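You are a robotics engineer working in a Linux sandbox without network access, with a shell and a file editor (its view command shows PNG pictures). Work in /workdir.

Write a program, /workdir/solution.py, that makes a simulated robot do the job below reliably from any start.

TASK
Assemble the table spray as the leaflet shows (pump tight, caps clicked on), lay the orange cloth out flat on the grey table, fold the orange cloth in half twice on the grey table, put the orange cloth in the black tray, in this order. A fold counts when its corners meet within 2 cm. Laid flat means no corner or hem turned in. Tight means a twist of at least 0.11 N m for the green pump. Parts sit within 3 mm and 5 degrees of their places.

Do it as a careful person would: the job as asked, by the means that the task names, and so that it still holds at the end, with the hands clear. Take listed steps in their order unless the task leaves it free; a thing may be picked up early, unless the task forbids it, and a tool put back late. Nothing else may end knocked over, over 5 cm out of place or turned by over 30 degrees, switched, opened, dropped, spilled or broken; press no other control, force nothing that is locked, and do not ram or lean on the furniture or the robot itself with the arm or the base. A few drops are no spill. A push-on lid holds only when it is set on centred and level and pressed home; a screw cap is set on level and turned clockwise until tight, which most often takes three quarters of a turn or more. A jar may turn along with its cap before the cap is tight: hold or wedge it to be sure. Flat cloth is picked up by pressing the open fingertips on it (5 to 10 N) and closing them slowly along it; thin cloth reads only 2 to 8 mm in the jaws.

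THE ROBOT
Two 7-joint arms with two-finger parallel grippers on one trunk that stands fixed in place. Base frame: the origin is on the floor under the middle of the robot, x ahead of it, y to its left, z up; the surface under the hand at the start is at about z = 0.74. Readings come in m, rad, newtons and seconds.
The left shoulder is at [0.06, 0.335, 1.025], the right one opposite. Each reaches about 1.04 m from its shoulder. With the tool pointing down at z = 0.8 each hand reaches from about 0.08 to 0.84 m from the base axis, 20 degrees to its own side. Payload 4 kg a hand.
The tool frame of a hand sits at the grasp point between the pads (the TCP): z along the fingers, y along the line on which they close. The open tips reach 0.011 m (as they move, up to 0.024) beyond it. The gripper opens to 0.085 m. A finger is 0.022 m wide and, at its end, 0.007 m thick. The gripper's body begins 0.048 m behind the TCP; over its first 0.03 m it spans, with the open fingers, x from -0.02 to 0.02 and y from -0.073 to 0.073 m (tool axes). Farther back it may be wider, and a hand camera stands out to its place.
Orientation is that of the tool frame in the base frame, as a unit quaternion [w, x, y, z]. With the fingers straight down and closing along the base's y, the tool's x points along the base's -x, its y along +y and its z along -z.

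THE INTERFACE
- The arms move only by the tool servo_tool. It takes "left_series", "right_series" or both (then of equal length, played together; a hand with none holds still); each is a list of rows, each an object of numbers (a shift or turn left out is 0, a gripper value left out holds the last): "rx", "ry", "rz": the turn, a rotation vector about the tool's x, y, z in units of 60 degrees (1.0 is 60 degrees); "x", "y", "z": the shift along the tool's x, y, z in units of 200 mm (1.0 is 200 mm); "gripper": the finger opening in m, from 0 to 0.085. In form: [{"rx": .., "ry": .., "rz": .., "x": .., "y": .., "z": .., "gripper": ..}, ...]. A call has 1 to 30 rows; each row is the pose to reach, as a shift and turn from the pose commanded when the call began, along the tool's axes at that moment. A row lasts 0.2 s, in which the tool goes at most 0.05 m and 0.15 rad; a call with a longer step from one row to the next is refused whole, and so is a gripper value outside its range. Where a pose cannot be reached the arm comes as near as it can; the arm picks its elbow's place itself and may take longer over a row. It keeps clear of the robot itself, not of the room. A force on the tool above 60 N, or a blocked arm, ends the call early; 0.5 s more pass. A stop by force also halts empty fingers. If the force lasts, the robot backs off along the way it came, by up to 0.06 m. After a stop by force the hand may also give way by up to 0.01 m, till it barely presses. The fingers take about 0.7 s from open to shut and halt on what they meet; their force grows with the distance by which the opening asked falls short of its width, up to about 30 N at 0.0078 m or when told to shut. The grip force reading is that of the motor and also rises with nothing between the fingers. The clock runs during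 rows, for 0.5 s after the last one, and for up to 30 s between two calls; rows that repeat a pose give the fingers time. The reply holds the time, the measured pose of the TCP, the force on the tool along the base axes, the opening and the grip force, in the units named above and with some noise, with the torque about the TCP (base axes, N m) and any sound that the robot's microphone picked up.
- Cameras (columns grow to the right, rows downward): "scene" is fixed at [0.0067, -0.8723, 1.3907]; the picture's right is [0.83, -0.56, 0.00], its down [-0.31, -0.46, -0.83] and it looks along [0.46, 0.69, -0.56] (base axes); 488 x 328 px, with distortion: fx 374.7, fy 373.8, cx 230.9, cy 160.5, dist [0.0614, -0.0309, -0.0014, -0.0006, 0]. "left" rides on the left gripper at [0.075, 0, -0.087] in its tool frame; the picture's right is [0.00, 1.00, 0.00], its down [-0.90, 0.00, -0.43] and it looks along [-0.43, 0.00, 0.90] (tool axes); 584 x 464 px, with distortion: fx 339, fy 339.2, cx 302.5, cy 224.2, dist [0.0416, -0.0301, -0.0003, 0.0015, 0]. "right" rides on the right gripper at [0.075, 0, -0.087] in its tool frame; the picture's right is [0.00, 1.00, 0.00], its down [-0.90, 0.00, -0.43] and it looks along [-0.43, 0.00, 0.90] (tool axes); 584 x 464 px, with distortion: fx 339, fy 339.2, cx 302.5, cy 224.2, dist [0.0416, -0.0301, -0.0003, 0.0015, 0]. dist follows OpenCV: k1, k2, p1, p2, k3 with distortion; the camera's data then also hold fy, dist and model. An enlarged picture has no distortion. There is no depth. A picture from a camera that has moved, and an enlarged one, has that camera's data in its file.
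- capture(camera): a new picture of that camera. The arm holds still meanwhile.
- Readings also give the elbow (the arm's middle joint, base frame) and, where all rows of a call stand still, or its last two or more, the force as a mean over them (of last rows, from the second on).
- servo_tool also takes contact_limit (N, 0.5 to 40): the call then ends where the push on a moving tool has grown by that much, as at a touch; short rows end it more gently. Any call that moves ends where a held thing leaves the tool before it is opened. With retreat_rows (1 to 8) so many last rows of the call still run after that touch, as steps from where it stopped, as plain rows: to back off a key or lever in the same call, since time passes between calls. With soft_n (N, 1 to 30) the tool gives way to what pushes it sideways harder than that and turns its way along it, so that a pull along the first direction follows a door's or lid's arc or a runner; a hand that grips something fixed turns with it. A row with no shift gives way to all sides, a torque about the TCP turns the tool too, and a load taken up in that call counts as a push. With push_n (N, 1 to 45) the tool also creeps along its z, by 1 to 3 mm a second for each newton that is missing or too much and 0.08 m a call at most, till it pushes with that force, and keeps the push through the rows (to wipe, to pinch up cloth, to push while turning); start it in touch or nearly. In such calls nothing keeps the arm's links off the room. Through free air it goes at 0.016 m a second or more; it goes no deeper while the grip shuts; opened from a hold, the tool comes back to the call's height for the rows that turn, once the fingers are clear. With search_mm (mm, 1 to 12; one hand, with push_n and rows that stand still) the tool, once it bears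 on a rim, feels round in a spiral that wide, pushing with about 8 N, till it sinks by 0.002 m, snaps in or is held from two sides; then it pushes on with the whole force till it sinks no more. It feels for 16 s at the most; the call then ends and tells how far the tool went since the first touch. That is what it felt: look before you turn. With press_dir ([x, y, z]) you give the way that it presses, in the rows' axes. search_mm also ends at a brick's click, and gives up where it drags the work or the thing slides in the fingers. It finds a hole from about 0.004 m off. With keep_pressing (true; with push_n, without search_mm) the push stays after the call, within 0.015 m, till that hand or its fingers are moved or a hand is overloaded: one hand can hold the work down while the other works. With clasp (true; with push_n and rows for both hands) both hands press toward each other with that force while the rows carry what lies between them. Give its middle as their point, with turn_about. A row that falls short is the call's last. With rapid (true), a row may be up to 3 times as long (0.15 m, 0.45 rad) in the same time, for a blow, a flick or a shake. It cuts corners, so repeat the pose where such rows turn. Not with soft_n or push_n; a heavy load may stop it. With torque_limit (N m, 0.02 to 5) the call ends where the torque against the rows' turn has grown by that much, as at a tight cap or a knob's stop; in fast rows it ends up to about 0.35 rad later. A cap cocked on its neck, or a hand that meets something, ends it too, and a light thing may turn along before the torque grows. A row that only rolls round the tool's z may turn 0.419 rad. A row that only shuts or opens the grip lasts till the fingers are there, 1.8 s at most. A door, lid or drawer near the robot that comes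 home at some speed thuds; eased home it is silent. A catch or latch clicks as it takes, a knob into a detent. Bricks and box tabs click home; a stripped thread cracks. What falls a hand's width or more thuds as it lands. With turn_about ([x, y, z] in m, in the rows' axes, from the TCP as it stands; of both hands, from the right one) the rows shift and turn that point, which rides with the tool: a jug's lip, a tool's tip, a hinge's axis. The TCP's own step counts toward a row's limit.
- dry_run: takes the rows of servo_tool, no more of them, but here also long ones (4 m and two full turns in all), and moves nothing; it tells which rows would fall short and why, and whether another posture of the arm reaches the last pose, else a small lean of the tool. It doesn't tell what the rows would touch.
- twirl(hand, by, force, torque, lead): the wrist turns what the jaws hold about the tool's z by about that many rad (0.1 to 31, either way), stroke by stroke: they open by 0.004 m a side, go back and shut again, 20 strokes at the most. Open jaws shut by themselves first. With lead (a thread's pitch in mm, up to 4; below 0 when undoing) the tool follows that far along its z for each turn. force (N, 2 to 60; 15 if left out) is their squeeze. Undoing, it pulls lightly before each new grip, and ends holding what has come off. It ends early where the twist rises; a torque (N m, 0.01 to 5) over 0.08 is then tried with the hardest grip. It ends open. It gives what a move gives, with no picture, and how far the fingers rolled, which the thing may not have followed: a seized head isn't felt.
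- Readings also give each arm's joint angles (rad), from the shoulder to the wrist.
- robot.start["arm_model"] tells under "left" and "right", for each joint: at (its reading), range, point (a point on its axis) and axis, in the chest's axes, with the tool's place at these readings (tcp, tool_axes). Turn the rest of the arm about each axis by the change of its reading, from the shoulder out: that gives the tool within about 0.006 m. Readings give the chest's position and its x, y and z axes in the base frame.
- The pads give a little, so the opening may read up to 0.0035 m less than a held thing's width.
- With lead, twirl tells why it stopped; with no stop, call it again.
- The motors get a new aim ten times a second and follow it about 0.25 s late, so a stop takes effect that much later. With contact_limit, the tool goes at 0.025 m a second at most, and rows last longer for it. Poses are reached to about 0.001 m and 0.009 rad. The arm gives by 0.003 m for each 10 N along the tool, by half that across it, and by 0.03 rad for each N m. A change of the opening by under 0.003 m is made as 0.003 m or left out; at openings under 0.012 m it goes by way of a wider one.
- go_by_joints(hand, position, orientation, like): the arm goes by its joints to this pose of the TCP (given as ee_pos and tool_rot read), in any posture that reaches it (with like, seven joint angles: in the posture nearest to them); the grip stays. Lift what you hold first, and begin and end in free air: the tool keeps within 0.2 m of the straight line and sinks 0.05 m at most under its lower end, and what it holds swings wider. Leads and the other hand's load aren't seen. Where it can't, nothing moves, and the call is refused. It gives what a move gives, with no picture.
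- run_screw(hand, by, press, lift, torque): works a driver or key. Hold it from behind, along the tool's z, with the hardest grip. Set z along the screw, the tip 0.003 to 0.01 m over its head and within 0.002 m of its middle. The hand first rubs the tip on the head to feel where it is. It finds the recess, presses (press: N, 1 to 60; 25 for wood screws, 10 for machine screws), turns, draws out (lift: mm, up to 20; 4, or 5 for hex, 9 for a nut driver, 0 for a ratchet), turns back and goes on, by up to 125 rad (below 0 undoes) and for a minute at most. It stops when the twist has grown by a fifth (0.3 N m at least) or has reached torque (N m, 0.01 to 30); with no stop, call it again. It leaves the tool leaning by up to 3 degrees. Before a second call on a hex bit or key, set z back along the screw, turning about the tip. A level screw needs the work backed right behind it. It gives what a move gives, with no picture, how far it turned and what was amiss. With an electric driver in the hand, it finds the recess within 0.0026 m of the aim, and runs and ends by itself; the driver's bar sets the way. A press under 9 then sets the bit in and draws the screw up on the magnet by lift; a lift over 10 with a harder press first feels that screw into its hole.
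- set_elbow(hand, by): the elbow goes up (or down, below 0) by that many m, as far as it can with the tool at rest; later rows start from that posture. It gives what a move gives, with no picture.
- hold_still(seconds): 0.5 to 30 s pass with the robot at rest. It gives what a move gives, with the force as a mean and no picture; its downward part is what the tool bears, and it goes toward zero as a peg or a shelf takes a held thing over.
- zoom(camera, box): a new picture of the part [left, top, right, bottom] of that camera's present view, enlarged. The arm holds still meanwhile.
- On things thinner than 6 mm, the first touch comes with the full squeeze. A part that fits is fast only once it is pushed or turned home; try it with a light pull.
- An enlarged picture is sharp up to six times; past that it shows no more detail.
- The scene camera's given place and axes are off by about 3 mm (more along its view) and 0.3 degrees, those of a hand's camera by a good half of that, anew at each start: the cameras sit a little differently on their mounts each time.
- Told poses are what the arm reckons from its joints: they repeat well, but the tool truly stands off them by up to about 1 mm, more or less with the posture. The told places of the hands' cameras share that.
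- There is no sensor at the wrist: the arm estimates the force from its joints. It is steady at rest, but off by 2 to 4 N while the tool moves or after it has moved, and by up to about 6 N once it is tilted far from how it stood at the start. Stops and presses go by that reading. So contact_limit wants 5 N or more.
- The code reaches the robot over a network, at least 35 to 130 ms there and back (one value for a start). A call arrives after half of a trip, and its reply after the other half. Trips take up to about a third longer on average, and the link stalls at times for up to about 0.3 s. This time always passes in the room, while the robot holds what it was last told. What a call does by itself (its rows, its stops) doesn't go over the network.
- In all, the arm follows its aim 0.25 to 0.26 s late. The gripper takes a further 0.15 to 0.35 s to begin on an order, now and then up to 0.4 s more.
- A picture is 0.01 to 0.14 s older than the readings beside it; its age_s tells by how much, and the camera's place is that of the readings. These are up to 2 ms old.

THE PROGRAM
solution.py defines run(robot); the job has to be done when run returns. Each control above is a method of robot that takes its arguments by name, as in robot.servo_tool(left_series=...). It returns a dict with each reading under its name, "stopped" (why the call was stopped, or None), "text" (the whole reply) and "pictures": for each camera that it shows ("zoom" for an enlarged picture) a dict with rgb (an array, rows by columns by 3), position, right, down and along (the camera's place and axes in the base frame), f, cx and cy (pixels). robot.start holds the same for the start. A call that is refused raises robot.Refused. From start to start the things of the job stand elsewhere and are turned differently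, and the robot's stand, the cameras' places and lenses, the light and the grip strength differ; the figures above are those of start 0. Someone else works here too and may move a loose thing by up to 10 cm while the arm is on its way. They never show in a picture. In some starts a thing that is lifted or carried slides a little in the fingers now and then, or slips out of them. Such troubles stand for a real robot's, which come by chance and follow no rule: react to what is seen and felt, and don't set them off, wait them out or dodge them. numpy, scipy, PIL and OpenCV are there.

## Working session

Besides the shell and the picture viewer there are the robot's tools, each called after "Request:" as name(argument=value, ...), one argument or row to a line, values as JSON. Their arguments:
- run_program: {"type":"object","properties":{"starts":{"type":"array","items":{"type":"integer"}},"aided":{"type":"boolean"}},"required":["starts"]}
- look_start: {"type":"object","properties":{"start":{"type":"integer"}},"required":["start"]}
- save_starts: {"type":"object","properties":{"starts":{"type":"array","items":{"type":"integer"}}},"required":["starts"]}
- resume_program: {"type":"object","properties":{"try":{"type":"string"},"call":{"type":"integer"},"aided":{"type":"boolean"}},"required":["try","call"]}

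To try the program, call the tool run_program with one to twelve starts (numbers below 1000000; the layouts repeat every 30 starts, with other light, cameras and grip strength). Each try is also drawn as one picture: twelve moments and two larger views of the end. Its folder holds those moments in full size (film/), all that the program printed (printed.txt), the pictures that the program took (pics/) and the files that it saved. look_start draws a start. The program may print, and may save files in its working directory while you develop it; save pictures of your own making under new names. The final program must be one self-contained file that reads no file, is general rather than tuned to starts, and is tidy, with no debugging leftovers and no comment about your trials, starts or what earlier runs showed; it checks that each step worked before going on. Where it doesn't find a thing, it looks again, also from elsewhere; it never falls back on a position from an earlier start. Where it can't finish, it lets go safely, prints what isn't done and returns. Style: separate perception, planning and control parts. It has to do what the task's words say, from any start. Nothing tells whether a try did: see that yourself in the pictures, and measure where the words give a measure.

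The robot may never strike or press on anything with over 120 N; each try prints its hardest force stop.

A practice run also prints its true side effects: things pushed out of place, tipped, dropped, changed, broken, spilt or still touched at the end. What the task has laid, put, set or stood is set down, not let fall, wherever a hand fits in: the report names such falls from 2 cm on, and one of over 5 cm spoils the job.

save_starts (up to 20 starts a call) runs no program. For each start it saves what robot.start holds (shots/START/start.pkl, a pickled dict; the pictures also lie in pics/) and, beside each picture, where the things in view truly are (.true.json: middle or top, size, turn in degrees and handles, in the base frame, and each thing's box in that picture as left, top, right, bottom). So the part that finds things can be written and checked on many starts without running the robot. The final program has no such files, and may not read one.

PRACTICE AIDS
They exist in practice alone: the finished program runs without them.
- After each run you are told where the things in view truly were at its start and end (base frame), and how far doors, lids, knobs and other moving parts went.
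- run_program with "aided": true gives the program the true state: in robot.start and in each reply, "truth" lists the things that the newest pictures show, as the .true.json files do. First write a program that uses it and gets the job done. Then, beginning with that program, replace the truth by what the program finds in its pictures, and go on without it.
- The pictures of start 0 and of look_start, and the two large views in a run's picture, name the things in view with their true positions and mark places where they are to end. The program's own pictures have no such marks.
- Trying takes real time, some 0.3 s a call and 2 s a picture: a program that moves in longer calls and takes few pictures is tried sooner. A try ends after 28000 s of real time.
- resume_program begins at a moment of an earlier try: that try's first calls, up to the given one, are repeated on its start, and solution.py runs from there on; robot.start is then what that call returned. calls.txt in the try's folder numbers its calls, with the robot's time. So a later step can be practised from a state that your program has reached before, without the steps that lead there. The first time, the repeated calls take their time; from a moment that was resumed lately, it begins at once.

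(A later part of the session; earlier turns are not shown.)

```bash
cd /workdir && cat src/30_planning* src/34_plan_spray*
```

```text
# ======================================================================================
# Planning: reach and clearance
# ======================================================================================

UPPER_ARM, FOREARM = 0.4208, 0.3143
TRAVEL_Z = 1.02
AMPLE = 0.03                                      # more clearance than this is worth no more

HAND_BALLS = np.array([
    [0, 0, -0.07, 0.024], [0, 0.022, -0.08, 0.022], [0, -0.022, -0.08, 0.022],
    [0, 0.055, -0.072, 0.018], [0, -0.055, -0.072, 0.018],
    [0, 0, -0.125, 0.041], [0, 0, -0.165, 0.041], [0, 0, -0.21, 0.043], [0, 0, -0.26, 0.05], [0, 0, -0.31, 0.065],
    [0.08, 0, -0.098, 0.021], [0.052, 0, -0.115, 0.012], [0.056, 0.022, -0.152, 0.024], [0.056, -0.022, -0.152, 0.024],
    [-0.039, 0, -0.095, 0.024], [-0.039, 0, -0.108, 0.022]])


def finger_balls(opening):
    """Spheres (x, y, z, radius) in the tool frame round both fingers."""
    tip, half = tip_reach(opening), opening / 2
    one = [[x, half + 0.004, tip - back, 0.0065] for x in (-0.006, 0.006) for back in (0.006, 0.018, 0.03)]
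    one += [[0, half + 0.016, tip - 0.052, 0.017], [0, half / 2 + 0.037, tip - 0.07, 0.017]]
    return np.array(one + [[x, -y, z, radius] for x, y, z, radius in one])


def hand_balls(pose, opening):
    balls = np.vstack([HAND_BALLS, finger_balls(opening)])
    return pose.p + balls[:, :3] @ pose.axes.T, balls[:, 3]


def elbow_place(side, pose):
    """About where the arm puts its elbow: up, and a little to the outside."""
    line = pose.wrist - SHOULDER[side]
    length = min(max(norm(line), 0.2), UPPER_ARM + FOREARM)
    along = (UPPER_ARM ** 2 - FOREARM ** 2 + length ** 2) / (2 * length)
    way, outward = unit(line), np.array([-0.2, math.copysign(0.25, SHOULDER[side][1]), 1.0])
    return SHOULDER[side] + way * along + unit(outward - way * (outward @ way)) * math.sqrt(
        max(UPPER_ARM ** 2 - along ** 2, 0.0))


def reach_margin(side, pose):
    """How far (m; angles scaled to suit) the pose lies inside what the arm can do."""
    line = pose.wrist - SHOULDER[side]
    bend = math.degrees(math.acos(np.clip(unit(pose.wrist - elbow_place(side, pose)) @ pose.axes[:, 2], -1, 1)))
    centres, radii = hand_balls(pose, 0.04)
    columns = min(float((Post(shoulder[:2], 0.07, 0.36).distance(centres) - radii).min()) for shoulder in SHOULDER.values())
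    return min(0.725 - norm(line), norm(line) - 0.255, norm(line[:2]) - 0.12, (113 - bend) * 0.003,
               (162 - abs(wrist_roll(side, pose))) * 0.002, columns - 0.01)


def clearance(pose, opening, solids):
    centres, radii = hand_balls(pose, opening)
    body = len(HAND_BALLS)
    gaps = [(centres[:body, 2] - radii[:body]).min() - TABLE_Z]
    return float(min(gaps + [(solid.distance(centres) - radii).min() for solid in solids]))


def arm_balls(side, pose, opening):
    centres, radii = hand_balls(pose, opening)
    links = np.vstack([np.linspace(pose.wrist, elbow_place(side, pose), 7),
                       np.linspace(elbow_place(side, pose), SHOULDER[side], 8)])
    return np.vstack([centres, links]), np.r_[radii, np.full(len(links), 0.06)]


def arm_gap(poses, opening):
    """The least distance between the two arms."""
    (a, ra), (b, rb) = (arm_balls(side, poses[side], opening) for side in SIDES)
    return float((np.linalg.norm(a[:, None] - b[None], axis=2) - ra[:, None] - rb[None]).min())


def fitness(side, poses, opening, solids):
    """The tightest margin of one hand over the poses; below zero they will not do."""
    return min([AMPLE] + [min(reach_margin(side, pose), clearance(pose, opening, solids) - 0.005) for pose in poses])


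def pair_gap(routes, opening):
    """The margin between the arms on their routes, and above where these begin."""
    left, right = ([overhead(side, routes[side][0]), *routes[side]] for side in SIDES)
    return min([AMPLE] + [arm_gap(dict(zip(SIDES, poses)), opening) - 0.02 for poses in zip(left, right)])


def best(options):
    """Of (score, plan) pairs, the one with the highest score."""
    return max(options, key=lambda option: option[0], default=(-math.inf, None))


def overhead(side, pose, share=1.0):
    """The pose on the way up to the height for travel, where the hand is not too near level; drawn in as far as the
    arm's length demands."""
    top = replace(pose.at_z(max(pose.p[2], TRAVEL_Z)), lean=pose.lean * 45.0 / max(norm(pose.lean), 45.0))
    pose = pose.toward(top, share)
    line = pose.wrist - SHOULDER[side]
    beyond = norm(line[:2]) - math.sqrt(max(0.72 ** 2 - line[2] ** 2, 0.0))
    return pose.shifted(-unit(line * [1, 1, 0]) * max(beyond, 0.0))


def parked(side):
    """Where an idle hand waits, out of the other's way and out of its pictures."""
    return Pose(np.array([0.41, math.copysign(0.54, SHOULDER[side][1]), 1.04]), 180.0)


def plan_view(xy, height, solids, sides=SIDES):
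    """A hand and a pose whose camera looks straight down on xy, from as near that height as it can."""
    def rate(side, lower, back, yaw):
        lean = -heading(yaw) * 15 + AHEAD * math.degrees(back / (height - lower))
        pose = Pose(np.zeros(3), yaw, lean).placing(CAMERA_AT, at(xy - AHEAD * back, height - lower))
        margin = min(fitness(side, [pose], 0.085, solids), 0.01)
        nearer = -abs(xy[1] - SHOULDER[side][1])
        return 30 * margin - lower - 1.5 * back - 2e-4 * abs(yaw - 180) + 0.01 * nearer, (side, pose)

    return best(rate(side, lower, back, yaw) for side in sides for lower in (0.0, 0.03, 0.06, 0.1)
                for back in (0.0, 0.04, 0.09) for yaw in (180.0, 90.0, 270.0))[1]

# ======================================================================================
# Planning: the spray. The right hand holds the bottle from the side, the left one brings the parts.
# ======================================================================================

SIGHT_RANGE = 0.25                                # from the camera down to a mark that is measured
HOLD_HEIGHT, HOLD_BEYOND = 0.056, 0.012           # the holding hand's TCP over the table; the bottle's axis ahead of it
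YAWS = np.arange(0.0, 360.0, 15.0)


def sight_pose(xy, height, yaw):
    return Pose(np.zeros(3), yaw).placing(CAMERA_AT, at(xy, height + SIGHT_RANGE))


def grip_pose(part, xy, underside, yaw, tilt=0.0):
    """The left hand's pose with the upright part in it; a tilt turns the hand about the line on which it closes."""
    pads = at(xy, underside + part.grip - 0.02 + 0.011 * abs(math.sin(math.radians(tilt))))
    return Pose(np.zeros(3), yaw, heading(yaw) * tilt).placing([0, 0, 0.02], pads)


def open_for(part):
    return 2 * part.radius + 0.02


def beside(other, poses, opening):
    """The left hand's margin to the right one, which stands still at other."""
    if other is None:
        return AMPLE
    return min([AMPLE] + [arm_gap({"left": pose, "right": other}, opening) for pose in poses])


def plan_attitude(route, opening, solids, other=None, tilts=(0.0,)):
    """(margin, yaw, tilt) for the left hand, where route gives its poses for a yaw and a tilt."""
    def rate(yaw, tilt):
        poses = route(yaw, tilt)
        margin = min(fitness("left", poses, opening, solids), beside(other, poses, opening))
        worth = min(margin, 0.02) - 2e-5 * abs(wrist_roll("left", poses[0])) - 0.0012 * abs(tilt)
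        return worth, (margin, float(yaw), tilt)

    return best(rate(yaw, tilt) for tilt in tilts for yaw in YAWS)[1]


def plan_pick(part, room, other):
    """(margin, yaw, tilt) for measuring a part, taking it and carrying it to the bottle."""
    xy = room.places[part]
    margin, yaw, tilt = plan_attitude(
        lambda yaw, tilt: [grip_pose(part, xy, part.stands, yaw, tilt), sight_pose(xy, part.stands + part.mark_height, yaw)],
        open_for(part), room.solids([part]), other, (0.0,) if part is PUMP else (0.0, 12.0, -12.0))
    carried = [overhead("left", Pose(at(place, 0.1), yaw)).raised(0.025 - part.grip)
               for place in np.linspace(xy, room.places[BOTTLE], 5)[:-1]]
    return min(margin, beside(other, carried, 2 * part.radius)), yaw, tilt


def plan_fitting(part, room, other, tilt):
    """The yaw for measuring the bottle with the part in hand, and for setting the part on it."""
    def route(yaw, tilt):
        sight = sight_pose(room.places[BOTTLE], BOTTLE.height, yaw)
        return [grip_pose(part, room.places[BOTTLE], part.seat, yaw, tilt), sight, sight.raised(0.025 - part.grip)]

    return plan_attitude(route, 2 * part.radius + 0.012, room.solids([BOTTLE]), other, (tilt,))[1]


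def plan_hold(xy, room):
    """(margin, pose) for the right hand on a bottle at xy, its camera up and its arm far from the loose parts."""
    def rate(azimuth, dip):
        way = heading(azimuth)
        pose = Pose(at(xy - way * HOLD_BEYOND, HOLD_HEIGHT), azimuth + 180.0, way * (90.0 - dip))
        askew = abs(azimuth - bearing(pose.wrist - SHOULDER["right"]) - 8.0)
        margin = min(fitness("right", [pose.raised(rise) for rise in (0.0, 0.06, 0.19)], 0.085, solids),
                     (askew - 30.0) * 0.001)      # a level hand in line with its arm winds the wrist to its stops
        if margin > 0:
            margin = min(margin, max(beside(pose, [grip_pose(RING, xy, RING.seat, azimuth + turn)], 0.04)
                                     for turn in (90.0, 180.0, 270.0)))
        arm = np.linspace(pose.p, pose.wrist, 8)[2:, :2]
        apart = min([0.14] + [np.linalg.norm(arm - place, axis=1).min() for place in room.loose()])
        return min(margin, 0.008) + 0.04 * apart - 1e-4 * dip + 2e-5 * askew, (margin, pose)

    solids = room.obstacles([BOTTLE])
    return best(rate(azimuth, dip) for azimuth in np.arange(0.0, 161.0, 8.0) for dip in (10.0, 16.0))[1]


def plan_shift(room, worth, count=12):
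    """(goal, yaw) for carrying the bottle straight across free table, just off it, to the spot of most worth."""
    start, solids = room.places[BOTTLE], room.obstacles([BOTTLE])
    spots = grid((room.edge + 0.07, -0.1), (0.76, room.left_end - 0.06), 0.025).reshape(-1, 2)
    paths = on_table(np.linspace(start, spots, 30)[1:], 0.005)
    gaps = np.min([solid.distance(paths.reshape(-1, 3)) for solid in solids], axis=0).reshape(paths.shape[:2])
    free = (gaps.min(axis=0) > BOTTLE.radius + np.minimum(0.008, gaps[0].min() - BOTTLE.radius)) & (gaps[-1] > 0.055)
    underside = room.bottle_height - BOTTLE.height
    for spot in sorted(spots[free], key=lambda spot: -worth(spot))[:count]:
        margin, yaw, _ = plan_attitude(
            lambda yaw, _: [grip_pose(BOTTLE, xy, underside, yaw) for xy in np.linspace(start, spot, 4)], 0.06, solids)
        if margin > 0.003:
            yield spot, yaw


def plan_station(room):
    """Where to take the bottle so that the hands have room round it; None if they have that where it stands."""
    def roomy(xy):
        return min([0.1] + [norm(xy - place) for place in room.loose()])

    start = room.places[BOTTLE]
    if plan_hold(start, room)[0] > 0.004 and roomy(start) > 0.06:
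        return None
    return next(((spot, yaw) for spot, yaw in plan_shift(room, lambda spot: roomy(spot) - 0.1 * norm(spot - start), 80)
                 if plan_hold(spot, room)[0] > 0.008), None)
```

```bash
cd /workdir && cat src/43_assembly* src/50_job*
```

```text
class Assembly:
    """Puts the ring, the pump, the button and the cover on the bottle."""

    def __init__(self, arms, room):
        self.arms, self.room = arms, room
        self.hold = None                          # the right hand's pose while it has the bottle
        self.squint = np.zeros(2)                 # the left camera's error, in axes that turn with the hand
        self.top = BOTTLE                         # the part whose mark shows on the bottle
        self.seated = None                        # the left hand's pose once the part in it is on its seat
        self.taken = None                         # its pose where it took the part
        self.tilt = 0.0                           # of the left hand against the part in it

    # ---- looking

    def sight(self, part, xy, height, yaw):
        """The exact place of the part's mark, if it is near xy."""
        for _ in range(3):
            self.arms.go({"left": sight_pose(xy, height, yaw)})
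            view = self.arms.capture("left")
            clearness, seen = find_part([view], part, xy - 0.05, xy + 0.05, height=height)
            if clearness < FAINT_MARK:
                return None
            if norm(seen - view.origin[:2]) < 0.0055:
                seen = centre_mark(self.arms.zoom("left", view, on_table([seen], height), 50), part, seen, height)
                return None if seen is None else seen - self.squint @ [heading(yaw), heading(yaw + 90)]
            xy = seen
        return None

    def still_there(self, side, part, xy, height):
        """A last glance before the hand goes down."""
        view = self.arms.capture(side)
        (here, _), (around, seen) = (find_part([view], part, xy - span, xy + span, height=height) for span in (0.005, 0.04))
        return around > 0.5 * FAINT_MARK and (here > 0.85 * around or norm(seen - xy) < 0.012)

    @property
    def top_height(self):
        return self.top.seat + self.top.mark_height

    def find_bottle(self, yaw=None):
        """Measures where the bottle stands, and looks round if it has gone."""
        room = self.room
        for attempt in range(4):
            way = yaw if yaw is not None else plan_attitude(
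                lambda yaw, _: [sight_pose(room.places[BOTTLE], self.top_height, yaw)], 0.04, room.solids(), self.hold)[1]
            xy = self.sight(self.top, room.places[BOTTLE], self.top_height, way)
            if xy is not None:
                room.note(BOTTLE, xy)
                return xy
            self.look_round(BOTTLE, attempt)
        raise Trouble("the bottle is not to be seen standing")

    def calibrate(self):
        """Measures the bottle from two opposite sides; half the difference is the camera's error."""
        room = self.room
        for _ in range(3):
            yaw = plan_attitude(lambda yaw, _: [sight_pose(room.places[BOTTLE], BOTTLE.height, yaw + turn)
                                                for turn in (0.0, 180.0)], 0.085, room.solids())[1]
            first, second = self.find_bottle(yaw), self.find_bottle(yaw + 180.0)
            if norm(first - second) < 0.011:
                self.squint = np.array([heading(yaw), heading(yaw + 90)]) @ (first - second) / 2
                return room.note(BOTTLE, (first + second) / 2)
        raise Trouble("the camera's pictures do not agree")

    def look_round(self, missed, attempt):
        """Finds the loose things anew, each time from other places; every other time, not where one was missed."""
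        self.let_bottle_go()
        room, views = self.room, look_down(self.arms, ["left"], VIEW_SHIFTS[attempt % len(VIEW_SHIFTS)])["left"]
        for part in {missed, *room.places}:
            mark = (self.top, self.top_height) if part is BOTTLE else (part, None)
            ruled_out = [room.places[part]] if part is missed and part in room.places and attempt % 2 else []
            note_part(room, views, part, *mark, ruled_out)

    def search(self, part, attempt):
        """Looks round for a loose part; if that did not help, moves the cloth, which may lie on it."""
        if attempt % 3 == 1 and part is not PUMP:
            self.let_bottle_go()
            ClothWork(self.arms, self.room).move_aside()
        self.look_round(part, attempt)

    # ---- the bottle

    def shift_bottle(self, spot, yaw):
        """Carries the bottle to the spot, so near the table that it would stay upright if it slipped."""
        arms, room = self.arms, self.room
        grasp = grip_pose(BOTTLE, room.places[BOTTLE], room.bottle_height - BOTTLE.height, yaw)
        goal = grasp.shifted(np.r_[spot - room.places[BOTTLE], 0.0])
        if self.close_on(self.top, room.places[BOTTLE], self.top_height, grasp, 0.062):
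            arms.move("left", grasp.raised(0.004), speed=0.004)
            arms.move("left", goal.raised(0.004), speed=0.012, contact_limit=8)
            arms.move("left", arms.pose("left").at_z(goal.p[2] - 0.002), speed=0.002, contact_limit=5)
            room.note(BOTTLE, arms.pose("left").p[:2])
        arms.grip("left", 0.062)
        arms.move("left", arms.pose("left").raised(0.07), speed=GENTLE)
        self.find_bottle()

    def hold_bottle(self):
        arms, room = self.arms, self.room
        for _ in range(4):
            margin, pose = plan_hold(room.places[BOTTLE], room)
            if margin < -0.004:
                break
            if (arms.go({"right": pose.raised(room.bottle_height + 0.012)}, 0.085)
                    and self.still_there("right", self.top, room.places[BOTTLE], self.top_height)):
                if not arms.move("right", pose, speed=0.015, contact_limit=12)["stopped"]:
                    arms.stand(["right"], [0.056, 0.05, 0.046, 0.042, 0.0, 0.0])
                self.hold = pose
                arms.busy.add("right")
                if self.gripping("right", BOTTLE):
                    return
                self.let_bottle_go()
            self.find_bottle()
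        raise Trouble("the bottle cannot be held")

    def let_bottle_go(self):
        if self.hold is not None:
            self.arms.go({"left": parked("left")})
            self.arms.grip("right", 0.085)
            self.arms.move("right", self.hold.raised(self.room.bottle_height + 0.012), speed=GENTLE)
            self.hold = None
            self.arms.busy.clear()

    # ---- the parts

    def gripping(self, side, part):
        return -0.0045 < self.arms.opening(side) - 2 * part.radius < 0.0015

    def close_on(self, part, xy, height, grasp, opening):
        """Goes down round the part whose mark is at xy and that height, and shuts the fingers."""
        arms = self.arms
        if not (arms.go({"left": grasp.raised(0.06)}, opening) and self.still_there("left", part, xy, height)):
            return False
        for _ in range(2):
            if arms.miss("left", grasp) > 0.002:
                arms.move("left", grasp, speed=SLOW, contact_limit=7)
        if arms.miss("left", grasp) > 0.002:
            return False
        arms.settle("left", grasp)
        return arms.grip("left", 0.0) > 0.008

    def choose_attitude(self, part):
        """The yaw and tilt for taking the part; the right hand makes way if that helps."""
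        margin, *attitude = plan_pick(part, self.room, self.hold)
        alone = plan_pick(part, self.room, None)
        if margin >= min(0.006, alone[0]):
            return attitude
        self.let_bottle_go()
        return alone[1:]

    def take(self, part):
        arms, room, misses = self.arms, self.room, 0
        for _ in range(9):
            xy = None
            if part in room.places:
                yaw, tilt = self.choose_attitude(part)
                xy = self.sight(part, room.places[part], part.stands + part.mark_height, yaw)
            if xy is None:
                self.search(part, misses)
                misses += 1
                continue
            room.note(part, xy)
            grasp = grip_pose(part, xy, part.stands, yaw, tilt)
            if self.close_on(part, xy, part.stands + part.mark_height, grasp, open_for(part)) and self.gripping("left", part):
                arms.move("left", grasp.raised(0.095 if part is PUMP else 0.01), speed=0.012)
                if self.gripping("left", part):
                    del room.places[part]
                    self.tilt, self.taken = tilt, grasp
                    return
            arms.grip("left", open_for(part))
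        raise Trouble(f"the {part.name} cannot be taken")

    def put_back(self):
        """Sets a part that is still in the left hand down where it was taken."""
        arms = self.arms
        if self.taken is not None and 0.008 < arms.opening("left") < 0.034 and arms.state["left_finger_force"] > 10:
            arms.travel({"left": self.taken.raised(0.1)})
            arms.move("left", self.taken, speed=SLOW, contact_limit=6)
            arms.grip("left", arms.opening("left") + 0.02)

    def bring(self, part):
        """Lowers the part onto the bottle till it bears; tells whether it is still in the hand."""
        arms, room = self.arms, self.room
        for _ in range(4):
            if self.hold is None:
                self.find_bottle()
                self.hold_bottle()
            yaw = plan_fitting(part, room, self.hold, self.tilt)
            xy = self.find_bottle(yaw)
            if not self.gripping("left", part):
                return False
            if self.hold is not None:
                above = grip_pose(part, xy, room.bottle_height + 0.008, yaw, self.tilt)
                self.seated = grip_pose(part, xy, part.seat, yaw, self.tilt)
                arms.move("left", above.at_z(max(arms.pose("left").p[2], above.p[2])), above, speed=GENTLE)
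                arms.settle("left", above, 0.0003)
                if self.gripping("left", part):
                    arms.move("left", self.seated, speed=0.004, contact_limit=6)
                return self.gripping("left", part)
        raise Trouble("the bottle does not stay in the hand")

    def short_of_seat(self):
        return self.arms.pose("left").p[2] - self.seated.p[2]

    def push(self, force, rows=8, **options):
        down = [float(value) for value in self.arms.pose("left").axes.T @ -UP]
        self.arms.stand(["left"], [0.0] * rows, push_n=force, press_dir=down, **options)

    def feel_in(self, force, enough):
        """Feels for the way in, in ever wider spirals, till the part is that near its seat."""
        for width in (3, 6):
            if self.short_of_seat() > enough:
                self.push(force, 3, search_mm=width)

    def leave(self, part):
        self.arms.grip("left", 2 * part.radius + 0.012)
        self.arms.move("left", self.arms.pose("left").raised(0.06), speed=GENTLE)
        self.room.bottle_height = max(self.room.bottle_height, part.seat + part.height)

    def slip_on(self, part):
        self.feel_in(5, 0.003)
        self.leave(part)
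        return True

    def twirl(self, by, torque):
        """Turns the pump; tells whether the twist rose to that torque."""
        reply = self.arms.call("twirl", hand="left", by=by, force=15.0, torque=torque, lead=math.copysign(3.0, by))
        return "twist" in (reply["stopped"] or "")

    def screw_on(self, part):
        self.feel_in(6, 0.0095)
        tight = any(self.twirl(16.0, 0.16) for _ in range(2))
        if tight:
            self.twirl(0.5, 0.25)
        self.leave(part)
        return tight

    def clicked(self):
        return any("snap" in sound or "click" in sound for sound in self.arms.sounds)

    def click_on(self, part):
        """Pushes the cap home; if no click is heard, presses it with the fingertips and feels how high it stands."""
        arms = self.arms
        arms.sounds.clear()
        self.push(14)
        if not self.clicked():
            self.push(22)
            self.feel_in(22, 0.0025)
        self.leave(part)
        if self.clicked():
            return True
        top = fingertips(self.room.places[BOTTLE], part.seat + part.height, self.seated.yaw)
        arms.grip("left", 0.0)
        arms.move("left", top.raised(0.015), top.raised(-0.003), speed=0.004, contact_limit=6)
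        pressed = arms.pose("left").p[2] > top.p[2] - 0.002
        if pressed:
            self.push(28, 10)
        home = pressed and abs(arms.pose("left").p[2] - top.p[2]) < 0.002
        arms.move("left", self.seated.raised(0.06), speed=GENTLE, grip=open_for(part))
        return home

    def gap_below(self, part):
        """How far the part stands off its seat, by comparison with the ring; None if it is not on the bottle."""
        xy = self.room.places[BOTTLE]
        if part is BUTTON:                        # it shows only from above
            return 0.0 if self.still_there("left", part, xy, part.seat + part.height) else None
        view = self.arms.capture("right")
        gap, ring_gap = gap_below(view, part, xy), gap_below(view, RING, xy)
        return None if None in (gap, ring_gap) else gap - min(ring_gap, 0.007)

    def take_again(self, part, gap):
        """Grips a part that sits on the bottle but is not fast; a pump that went on askew is undone."""
        arms = self.arms
        arms.move("left", self.seated.raised(0.05), self.seated.raised(gap), speed=SLOW, grip=open_for(part))
        arms.grip("left", 0.0)
        if part is PUMP and gap > 0.002:
            self.twirl(-8.0, 0.3)
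            arms.grip("left", 0.0)
            self.push(5)

    def mount(self, part, fasten):
        """Fits the part and checks it; one that got lost on the way is looked for on the table."""
        for attempt in range(3):
            self.take(part)
            for _ in range(3 if self.bring(part) else 0):
                fast, gap = fasten(part), self.gap_below(part)
                if gap is None:
                    break
                if fast and gap < 0.0025:
                    return
                self.take_again(part, gap)
            self.arms.grip("left", open_for(part))
            self.look_round(part, attempt)
        raise Trouble(f"the {part.name} does not go on")

    def run(self):
        self.calibrate()
        station = plan_station(self.room)
        if station is not None:
            self.shift_bottle(*station)
        try:
            for part, fasten in ((RING, self.slip_on), (PUMP, self.screw_on), (BUTTON, self.click_on), (COVER, self.click_on)):
                self.mount(part, fasten)
                if part in (PUMP, COVER):
                    self.top = part
        finally:
            self.put_back()
            self.let_bottle_go()
        self.find_bottle()

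    def set_aside(self, mat):
        """Takes the finished spray out of the cloth's way."""
        def worth(spot):
            return min(spot[1] - mat.y, 0.33) - 0.05 * norm(spot - self.room.places[BOTTLE])

        for _ in range(2):
            plan = next(plan_shift(self.room, worth), None) if worth(self.room.places[BOTTLE]) < 0.27 else None
            if plan is not None and worth(plan[0]) > worth(self.room.places[BOTTLE]) + 0.02:
                self.shift_bottle(*plan)

def run(robot):
    arms = Arms(robot)
    undone = ["assembling the spray", "laying the cloth flat, folding it twice and putting it in the tray"]
    try:
        room = survey(arms)
        room.mat = plan_mat(room.edge, room.fixtures())
        assembly = Assembly(arms, room)
        assembly.run()
        undone.pop(0)
        assembly.set_aside(room.mat)
        room.mat = plan_mat(room.edge, room.solids())
        ClothWork(arms, room).run()
        print("The spray is assembled, and the cloth lies in the tray, folded twice.")
    except (Trouble, robot.Refused) as trouble:
        print(f"Stopped: {trouble}. Not done: {'; '.join(undone)}.")
    arms.withdraw()
```

```bash
cd /workdir && cat src/40_control* src/41_survey*
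```

```text
# ======================================================================================
# Control
# ======================================================================================

MAX_ROWS = 30
FAST, GENTLE, SLOW = 0.045, 0.025, 0.008          # metres a row
TURN_STEP = 7.5                                   # degrees a row
EASY_POSTURE = [-0.5, 0.35, 0.0, 1.55, 0.0, 1.3, 0.3]   # of a parked arm: every joint far from its stops


class Arms:
    """Both arms, their grippers and the cameras."""

    def __init__(self, robot):
        self.robot = robot
        self.state = dict(robot.start)
        self.sounds = []
        self.busy = set()                         # hands that hold something down and must stay

    def call(self, control, **arguments):
        reply = getattr(self.robot, control)(**arguments)
        self.state.update(reply)
        self.sounds.append(str(reply.get("heard", "")))
        return reply

    # ---- readings

    def pose(self, side):
        """The measured pose, its yaw counted so that it tells how far the wrist is wound up."""
        pose = Pose.from_reading(self.state[side + "_ee_pos"], self.state[side + "_tool_rot"])
        roll = math.degrees(self.state[side + "_joint angles"][6]) * (1 if side == "right" else -1)
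        return replace(pose, yaw=nearest_turn(pose.yaw, neutral_yaw(side, pose) + roll))

    def opening(self, side):
        return self.state[side + "_opening"]

    def force(self, side):
        return np.array(self.state[side + "_wrist_force"])

    # ---- motion

    def play(self, tracks, grips=None, **options):
        """Runs through a list of poses for each hand, one a row; grips holds an opening or one for each row."""
        count = len(next(iter(tracks.values())))
        grips = {side: np.broadcast_to(grip, count) for side, grip in (grips or {}).items()}
        for first in range(0, count, MAX_ROWS):
            series = {}
            for side, track in tracks.items():
                rows = self._rows(self.pose(side), track[first:first + MAX_ROWS])
                for row, grip in zip(rows, grips[side][first:] if side in grips else ()):
                    row["gripper"] = float(grip)
                series[side + "_series"] = rows
            reply = self.call("servo_tool", **series, **options)
            if reply["stopped"] or any("out of reach" in key for key in reply):
                break
        return reply

    @staticmethod
    def _rows(origin, poses):
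        """Rows from origin through the poses; a step that is too long is cut down to what a row allows."""
        back, rows = origin.axes.T, []
        shift, turn = np.zeros(3), Rotation.identity()
        for pose in poses:
            step = back @ (pose.p - origin.p) - shift
            twist = (turn.inv() * Rotation.from_matrix(back @ pose.axes)).as_rotvec()
            shift = shift + step * min(1.0, 0.049 / max(norm(step), 1e-9))
            turn = turn * Rotation.from_rotvec(twist * min(1.0, 0.147 / max(norm(twist), 1e-9)))
            values = [*(shift / 0.2), *(turn.as_rotvec(degrees=True) / 60.0)]
            rows.append(dict(zip(("x", "y", "z", "rx", "ry", "rz"), map(float, values))))
        return rows

    def tracks(self, routes, speed, wound=False):
        """Poses, one a row, that take each hand through its waypoints, the hands in step."""
        last = {side: self.pose(side) for side in routes}
        tracks = {side: [] for side in routes}
        for waypoints in zip(*routes.values()):
            goals = dict(zip(routes, waypoints))
            if not wound:
                goals = {side: replace(goal, yaw=neutral_yaw(side, goal) + wrist_roll(side, goal))
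                         for side, goal in goals.items()}
            rows = max(max(norm(goal.p - last[side].p) / speed,
                           math.hypot(goal.yaw - last[side].yaw, norm(goal.lean - last[side].lean)) / TURN_STEP)
                       for side, goal in goals.items())
            rows = math.ceil(rows) if rows > 0.1 or not any(tracks.values()) else 0
            for side, goal in goals.items():
                tracks[side] += [last[side].toward(goal, (k + 1) / rows) for k in range(rows)]
            last = goals
        return tracks

    def move_all(self, routes, speed=FAST, grips=None, rest=0, **options):
        tracks = self.tracks(routes, speed)
        return self.play({side: track + track[-1:] * rest for side, track in tracks.items()}, grips, **options)

    def move(self, side, *waypoints, speed=FAST, grip=None, rest=0, **options):
        return self.move_all({side: waypoints}, speed, None if grip is None else {side: grip}, rest, **options)

    def miss(self, side, goal):
        return norm(self.pose(side).p - goal.p)

    def reached(self, side, goal):
        return self.miss(side, goal) < 0.008 and norm(self.pose(side).axes - goal.axes) < 0.1

    def settle(self, side, goal, within=0.0004):
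        """Corrects the last fraction of a millimetre."""
        for _ in range(3):
            if self.miss(side, goal) < within:
                break
            self.move(side, goal, speed=SLOW, rest=1)

    def stand(self, sides, grips, **options):
        """Rows without motion, one for each opening in grips."""
        return self.call("servo_tool", **{side + "_series": [{"gripper": float(grip)} for grip in grips]
                                          for side in sides}, **options)

    def grip(self, side, opening):
        self.stand([side], [opening])
        return self.opening(side)

    # ---- travel

    def raise_elbow(self, side):
        if self.state[side + "_elbow"][2] < elbow_place(side, self.pose(side))[2] - 0.004:
            self.call("set_elbow", hand=side, by=0.3)

    def wound_up(self, side):
        joints = self.state[side + "_joint angles"]
        return max(map(abs, joints[:5:2])) > 2.0 or joints[5] < -0.1

    def unwind(self, side):
        """Parks the hand and brings its arm back to an easy posture."""
        rest = parked(side)
        self.travel({side: rest})
        x, y, z, w = map(float, Rotation.from_matrix(rest.axes).as_quat())
        try:
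            self.call("go_by_joints", hand=side, position=rest.p.tolist(), orientation=[w, x, y, z], like=EASY_POSTURE)
        except self.robot.Refused as refusal:
            print(f"The {side} arm keeps its posture: {refusal}")

    def travel(self, goals, grip=None):
        """Moves by way of a height that clears what stands on the table. Two hands that go down together
        keep their elbows up, out of each other's way."""
        routes = {side: [overhead(side, self.pose(side), 0.5), overhead(side, self.pose(side)),
                         overhead(side, goal), overhead(side, goal, 0.5), goal] for side, goal in goals.items()}
        grips = None if grip is None else dict.fromkeys(goals, grip)
        if len(goals) == 2 and min(goal.p[2] for goal in goals.values()) < TRAVEL_Z - 0.1:
            self.move_all({side: route[:3] for side, route in routes.items()}, grips=grips)
            for side in SIDES:
                self.raise_elbow(side)
            routes = {side: route[2:] for side, route in routes.items()}
        self.move_all(routes, grips=grips)

    def go(self, goals, grip=None):
        """Parks idle hands and takes the others to their goals; tells whether they got there."""
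        free = [side for side in SIDES if side not in self.busy]
        for side in filter(self.wound_up, free):
            self.unwind(side)
        for side in free:
            if side not in goals and self.miss(side, parked(side)) > 0.02:
                self.travel({side: parked(side)})
        for last in (False, True):
            self.travel(goals, grip)
            short = [side for side, goal in goals.items() if not self.reached(side, goal)]
            if last or not short:
                return not short
            for side in short:
                self.unwind(side)

    def withdraw(self):
        """Sets down what the hands may still hold, opens them and parks them."""
        try:
            for side in SIDES:
                if 0.0007 < self.opening(side) < 0.045 and self.state[side + "_finger_force"] > 10:
                    self.move(side, self.pose(side).at_z(TABLE_Z + 0.04), speed=SLOW, contact_limit=6)
                    self.grip(side, self.opening(side) + 0.03)
            self.travel({side: parked(side) for side in SIDES})
        except self.robot.Refused as refusal:
            print(f"The hands stay where they are: {refusal}")

    # ---- pictures

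    def capture(self, side):
        return View(self.call("capture", camera=side)["pictures"][side])

    def zoom(self, side, view, points, margin):
        """An enlarged picture of the part of the present view that holds the points."""
        return View(self.call("zoom", camera=side, box=view.box_round(points, margin))["pictures"]["zoom"], view.grey)
VIEW_SHIFTS = ((0.0, 0.0), (-0.06, 0.05), (0.04, 0.1))


def mirrored(pose):
    """The left hand's pose, and its like for the right hand."""
    return {"left": [pose], "right": [replace(pose, p=pose.p * [1, -1, 1])]}


def look_ahead(arms):
    """Finds the leaflet in pairs of pictures taken a little apart."""
    for x, z, lean in ((0.42, 1.08, 30.0), (0.46, 1.12, 20.0), (0.36, 1.05, 40.0)):
        views = []
        for y in (0.12, 0.24):
            arms.move_all(mirrored(Pose(np.array([x, y, z]), 0.0, AHEAD * lean)))
            views.append([arms.capture(side) for side in SIDES])
        leaflet = find_leaflet(np.vstack([stereo_points(*pair) for pair in zip(*views)]))
        if leaflet is not None:
            return leaflet
    raise Trouble("the leaflet is nowhere to be seen")


def look_down(arms, sides, shift=(0.0, 0.0)):
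    """Pictures of each hand's half of the table."""
    views = {side: [] for side in sides}
    for spot in ((0.60, 0.36), (0.40, 0.38), (0.42, 0.15), (0.61, 0.15)):
        routes = mirrored(Pose(np.zeros(3), 180.0, AHEAD * 20).placing(CAMERA_AT, at(np.add(spot, shift), 0.44)))
        arms.go({side: routes[side][0] for side in sides})
        for side in sides:
            views[side].append(arms.capture(side))
    return views


def note_part(room, views, part, mark=None, height=None, ruled_out=()):
    """Notes where the part, or the mark on top of it, shows most clearly, if that is clear enough."""
    solids = [room.leaflet] + [Post(xy, 0.02, 0.0) for xy in ruled_out]
    clearness, xy = find_part(views, mark or part, (room.edge, -0.12), (0.8, 0.62), solids, height)
    if clearness > CLEAR_MARK:
        room.note(part, xy)


def survey(arms):
    leaflet = look_ahead(arms)
    for shift in VIEW_SHIFTS:
        views = look_down(arms, SIDES, shift)
        every = views["left"] + views["right"]
        room = Room(find_edge(every, AHEAD, 0.1, 0.5), -(find_edge(every, -LEFTWARD, -0.75, -0.4) or -0.65), leaflet)
        clearness, room.tray = best(find_tray(view) for view in views["right"])
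        room.cloth = best((cloth.whole + cloth.area, cloth) for cloth in map(find_cloth, every) if cloth is not None)[1]
        if room.edge and room.cloth and clearness > CLEAR_TRAY:
            for part in PARTS:
                note_part(room, views["left"], part)
            if BOTTLE in room.places and PUMP in room.places:
                return room
    raise Trouble("not all of the job's things are to be seen")
```

```bash
cd /workdir && cat src/42_cloth_work*
```

```text
SPREADS = (0.014, 0.014, 0.015, 0.015, 0.016, 0.017, 0.018, 0.02)    # of the corners, that will do in each round


class ClothWork:
    """Lays the cloth flat, folds it twice and puts it in the tray."""

    def __init__(self, arms, room):
        self.arms, self.room, self.mat = arms, room, room.mat
        self.place = room.cloth.centre            # where to look for the cloth
        self.spine = -LEFTWARD                    # the way that the second fold's crease faces
        self.chance = np.random.default_rng(0)

    @property
    def solids(self):
        return [replace(solid, hollow=True) if solid is self.room.tray else solid for solid in self.room.solids()]

    @property
    def corners(self):
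        return self.room.cloth.quadrangle()[0]

    # ---- looking

    def look(self, height=0.5, level=0.004):
        """Notes the whole cloth, as seen from straight above."""
        for spot in [self.place] + [self.place + 0.15 * heading(angle) for angle in (0, 90, 180, 270)]:
            for _ in range(3):
                side, pose = plan_view(spot, height, self.solids)
                self.arms.go({side: pose}, 0.085)
                view = self.arms.capture(side)
                cloth = find_cloth(view, level)
                if cloth is None:
                    break
                if cloth.whole and norm(cloth.centre - spot) < 0.05:
                    close = find_cloth(self.arms.zoom(side, view, on_table(cloth.outline), 14), level)
                    cloth = close if close is not None and close.whole else cloth
                    break
                spot, height = cloth.centre, height if cloth.whole else 0.55
            if cloth is not None:
                self.place, self.room.cloth = cloth.centre, cloth
                return cloth
        raise Trouble("the cloth is nowhere to be seen")

    def look_at_tray(self):
        for spot in [self.room.tray.xy + shift for shift in ((0.0, 0.0), (0.05, -0.08), (0.05, 0.08))]:
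            self.arms.go({"right": plan_view(spot, 0.44, self.solids, ["right"])[1]}, 0.085)
            clearness, tray = find_tray(self.arms.capture("right"))
            if clearness > CLEAR_TRAY:
                self.room.tray = tray
                return
        raise Trouble("the tray is nowhere to be seen")

    # ---- taking hold and letting go

    def slide_jaws(self, sides, openings, outward, press):
        """Changes the opening with the pads pressed down. The pad that is farther from outward stays in its place;
        with no outward, both move. Tells whether that ran to its end."""
        arms, tracks = self.arms, {}
        for side in sides:
            pose, first = arms.pose(side), max(arms.opening(side), 0.008)
            tracks[side] = [pose.shifted(np.r_[outward, 0.0] * (max(opening, 0.008) - first) / 2) for opening in openings]
        return not arms.play(tracks, dict.fromkeys(sides, openings), push_n=press)["stopped"]

    def pinch(self, poses, opening, press, outward=(0.0, 0.0), thickness=0.0007):
        """Presses the open pads on the cloth and closes them along it; tells whether each hand has enough of it.
        If not, the hands are empty again."""
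        arms = self.arms
        if not arms.go({side: pose.raised(0.05) for side, pose in poses.items()}, opening):
            return False
        arms.move_all({side: [pose.raised(0.01)] for side, pose in poses.items()}, speed=0.012, contact_limit=15)
        if all(arms.reached(side, pose.raised(0.01)) for side, pose in poses.items()):
            arms.stand(poses, [opening] * 7, push_n=press)
            if not self.slide_jaws(poses, [*np.arange(opening, 0.012, -0.004)[1:], 0.0, 0.0, 0.0, 0.0], outward, press):
                arms.stand(poses, [0.0] * 4, push_n=press)
            if all(arms.opening(side) > thickness for side in poses):
                return True
            self.slide_jaws(poses, np.linspace(0.013, opening, 8), outward, 4.0)
        self.let_go(poses, opening)
        return False

    def scoop_up(self, routes, outward, scoop):
        return self.pinch({side: route[0] for side, route in routes.items()}, scoop.opening, scoop.press, outward,
                          scoop.thickness)

    def let_go(self, sides, opening):
        arms = self.arms
        arms.stand(sides, [opening])
        backed = {side: arms.pose(side).shifted(-0.035 * arms.pose(side).axes[:, 2]) for side in sides}
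        arms.move_all({side: [pose, pose.raised(0.06)] for side, pose in backed.items()}, speed=0.015)

    def draw_down(self, routes, speed, opening=0.055):
        """Runs routes that end in a stroke, with a rest for the cloth to hang still, and lets go."""
        self.arms.move_all({side: route[:-4] for side, route in routes.items()}, speed=0.016, rest=2)
        self.arms.move_all({side: route[-4:] for side, route in routes.items()}, speed=speed)
        self.place = np.mean([(route[-1].p + 0.5 * route[-4].p)[:2] / 1.5 for route in routes.values()], axis=0)
        self.let_go(routes, opening)

    # ---- laying it flat

    def stretch(self, hang, span, most):
        """Moves the hands apart until the cloth between them is taut; gives their distance then."""
        arms = self.arms
        for _ in range(3):
            arms.move_all(hang(most), speed=0.004, contact_limit=5)
            line = arms.pose("left").p - arms.pose("right").p
            span = min(most, span + norm(line) - norm(hang(span)["left"][0].p - hang(span)["right"][0].p))
            if (arms.force("right") - arms.force("left")) @ unit(line) > 3.0 or span > most - 0.004:
                break
        return span - 0.004

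    def lay(self, plan):
        """Lifts the cloth by two places, lets it hang and draws it down onto the mat; tells whether it got hold."""
        arms, mat = self.arms, self.mat
        if not self.pinch(plan.pinches, HEM_PINCH, 7.0):
            return False
        held = {side: arms.pose(side) for side in SIDES}
        slack = max(min(norm(held["left"].p[:2] - held["right"].p[:2]), plan.span) - 0.015, 0.11)

        def hang(span):
            return {side: [fingertips([mat.end - LAY_STROKE + 0.08, y + sign * (span - plan.span) / 2], 0.34,
                                      plan.hangs[side].yaw, plan.hangs[side].lean)]
                    for sign, (side, y) in zip((1, -1), hang_places(mat, plan.span, plan.corner_side).items())}

        arms.move_all(swing_round(held, {side: poses[0] for side, poses in hang(slack).items()}), speed=0.03)
        span = self.stretch(hang, slack, min(plan.span + 0.06, 0.29))
        hanging = 0.27 + 0.35 * max(0.0, HOLD_SPAN - span)
        self.draw_down({side: lay_stroke(mat, y, plan.hangs[side].yaw, plan.hangs[side].lean, hanging)
                        for side, y in hang_places(mat, span, plan.corner_side).items()}, 0.016)
        return True

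    def draw_out(self, spots, mat, hanging):
        routes = plan_draw_out(self.room.cloth, spots, mat, self.solids, hanging)
        held = self.pinch({side: route[0] for side, route in routes.items()}, HEM_PINCH, 5.0)
        if held:
            self.draw_down({side: route[1:] for side, route in routes.items()}, 0.02)
        return held

    def shake_out(self):
        """Lets the cloth hang from one layer, so that the others part from it."""
        for _ in range(3):
            if self.draw_out(spots_near_corners(self.room.cloth, self.chance), self.mat, 0.32):
                return
            self.look()

    def move_aside(self):
        """Lifts the cloth by its middle and puts it down beside the tray."""
        tray = self.room.tray
        rim = tray.xy[1] + TRAY_HALF * np.abs(heading(tray.angle)).sum()
        for _ in range(3):
            spots = self.look().outline.mean(axis=0) + self.chance.uniform(-0.002, 0.002, (20, 2)) * np.arange(20)[:, None]
            if self.draw_out(spots, Mat(self.mat.end - 0.02, rim + 0.07), 0.26):
                break
        self.look()

    def flatten(self):
        """Lays the cloth out again and again until it is flat; when that brings nothing, shakes it out."""
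        stale, largest, failed = 0, 0.0, []
        for _ in range(30):
            cloth = self.look()
            if lies_flat(cloth):
                return
            stale, largest = 0 if cloth.area > largest + 0.004 else stale + 1, max(largest, cloth.area)
            plan = plan_lay(cloth, self.mat, self.solids, self.chance, stale, failed) if stale < 3 else None
            if plan is None:
                self.shake_out()
                stale, largest, failed = 0, 0.0, []
            else:
                failed = [] if self.lay(plan) else failed + [pose.p[:2] for pose in plan.pinches.values()]
        raise Trouble("the cloth does not come to lie flat")

    # ---- folding it and putting it away

    def fold_once(self):
        margin, routes = plan_first_fold(self.corners, self.mat, self.room.tray, self.solids)
        if margin > -0.004 and self.pinch({side: route[0] for side, route in routes.items()}, RIDGE_PINCH, 10.0):
            self.draw_down({side: route[1:] for side, route in routes.items()}, 0.011, 0.03)
        return self.look(0.44, 0.005)

    def fold_again(self):
        margin, (outward, routes) = plan_second_fold(self.corners, self.solids, END_SCOOP)
        if margin > -0.007 and self.scoop_up(routes, outward, END_SCOOP):
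            self.arms.move_all({side: route[1:] for side, route in routes.items()}, speed=0.012, rest=1)
            self.let_go(routes, 0.07)
            self.place, self.spine = self.place - outward * CLOTH_SIDE / 4, outward
            return self.look(0.32, 0.01)
        return self.look(0.44, 0.005)

    def stow(self):
        arms, scoop = self.arms, SPINE_SCOOP
        self.look_at_tray()
        margin, (way, route) = plan_stow(self.corners, self.spine, self.room.tray, self.solids, scoop)
        if margin > -0.004 and self.scoop_up({"right": route}, side_toward(self.corners, self.spine)[1], scoop):
            arms.move("right", *route[1:4], speed=0.016)
            arms.move("right", *route[4:], speed=SLOW)
            arms.stand(["right"], [0.0] * 5, push_n=4.0)
            self.slide_jaws(["right"], [*np.arange(0.013, scoop.opening, 0.004), scoop.opening, scoop.opening], way, 4.0)
            self.let_go(["right"], scoop.opening)
            self.look_at_tray()
            self.place, self.spine = self.room.tray.xy, way
        return self.look(0.32, 0.012)

    def fold_and_stow(self, spread):
        """Goes from flat to put away; a step that leaves the cloth as it was is done again. Tells whether all went well."""
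        def quartered(cloth):
            return corner_spread(cloth) < spread

        def stowed(cloth):
            return corner_spread(cloth) < spread + 0.002 and lies_in(cloth, self.room.tray)

        for step, ready, done in ((self.fold_once, lies_flat, lies_halved), (self.fold_again, lies_halved, quartered),
                                  (self.stow, quartered, stowed)):
            for _ in range(3):
                if done(step()) or not ready(self.room.cloth):
                    break
            if not done(self.room.cloth):
                return False
        return True

    def run(self):
        for spread in SPREADS:
            self.flatten()
            if self.fold_and_stow(spread):
                return
            if spread < SPREADS[-1]:
                self.shake_out()
        raise Trouble("the corners of the folds do not meet")
```

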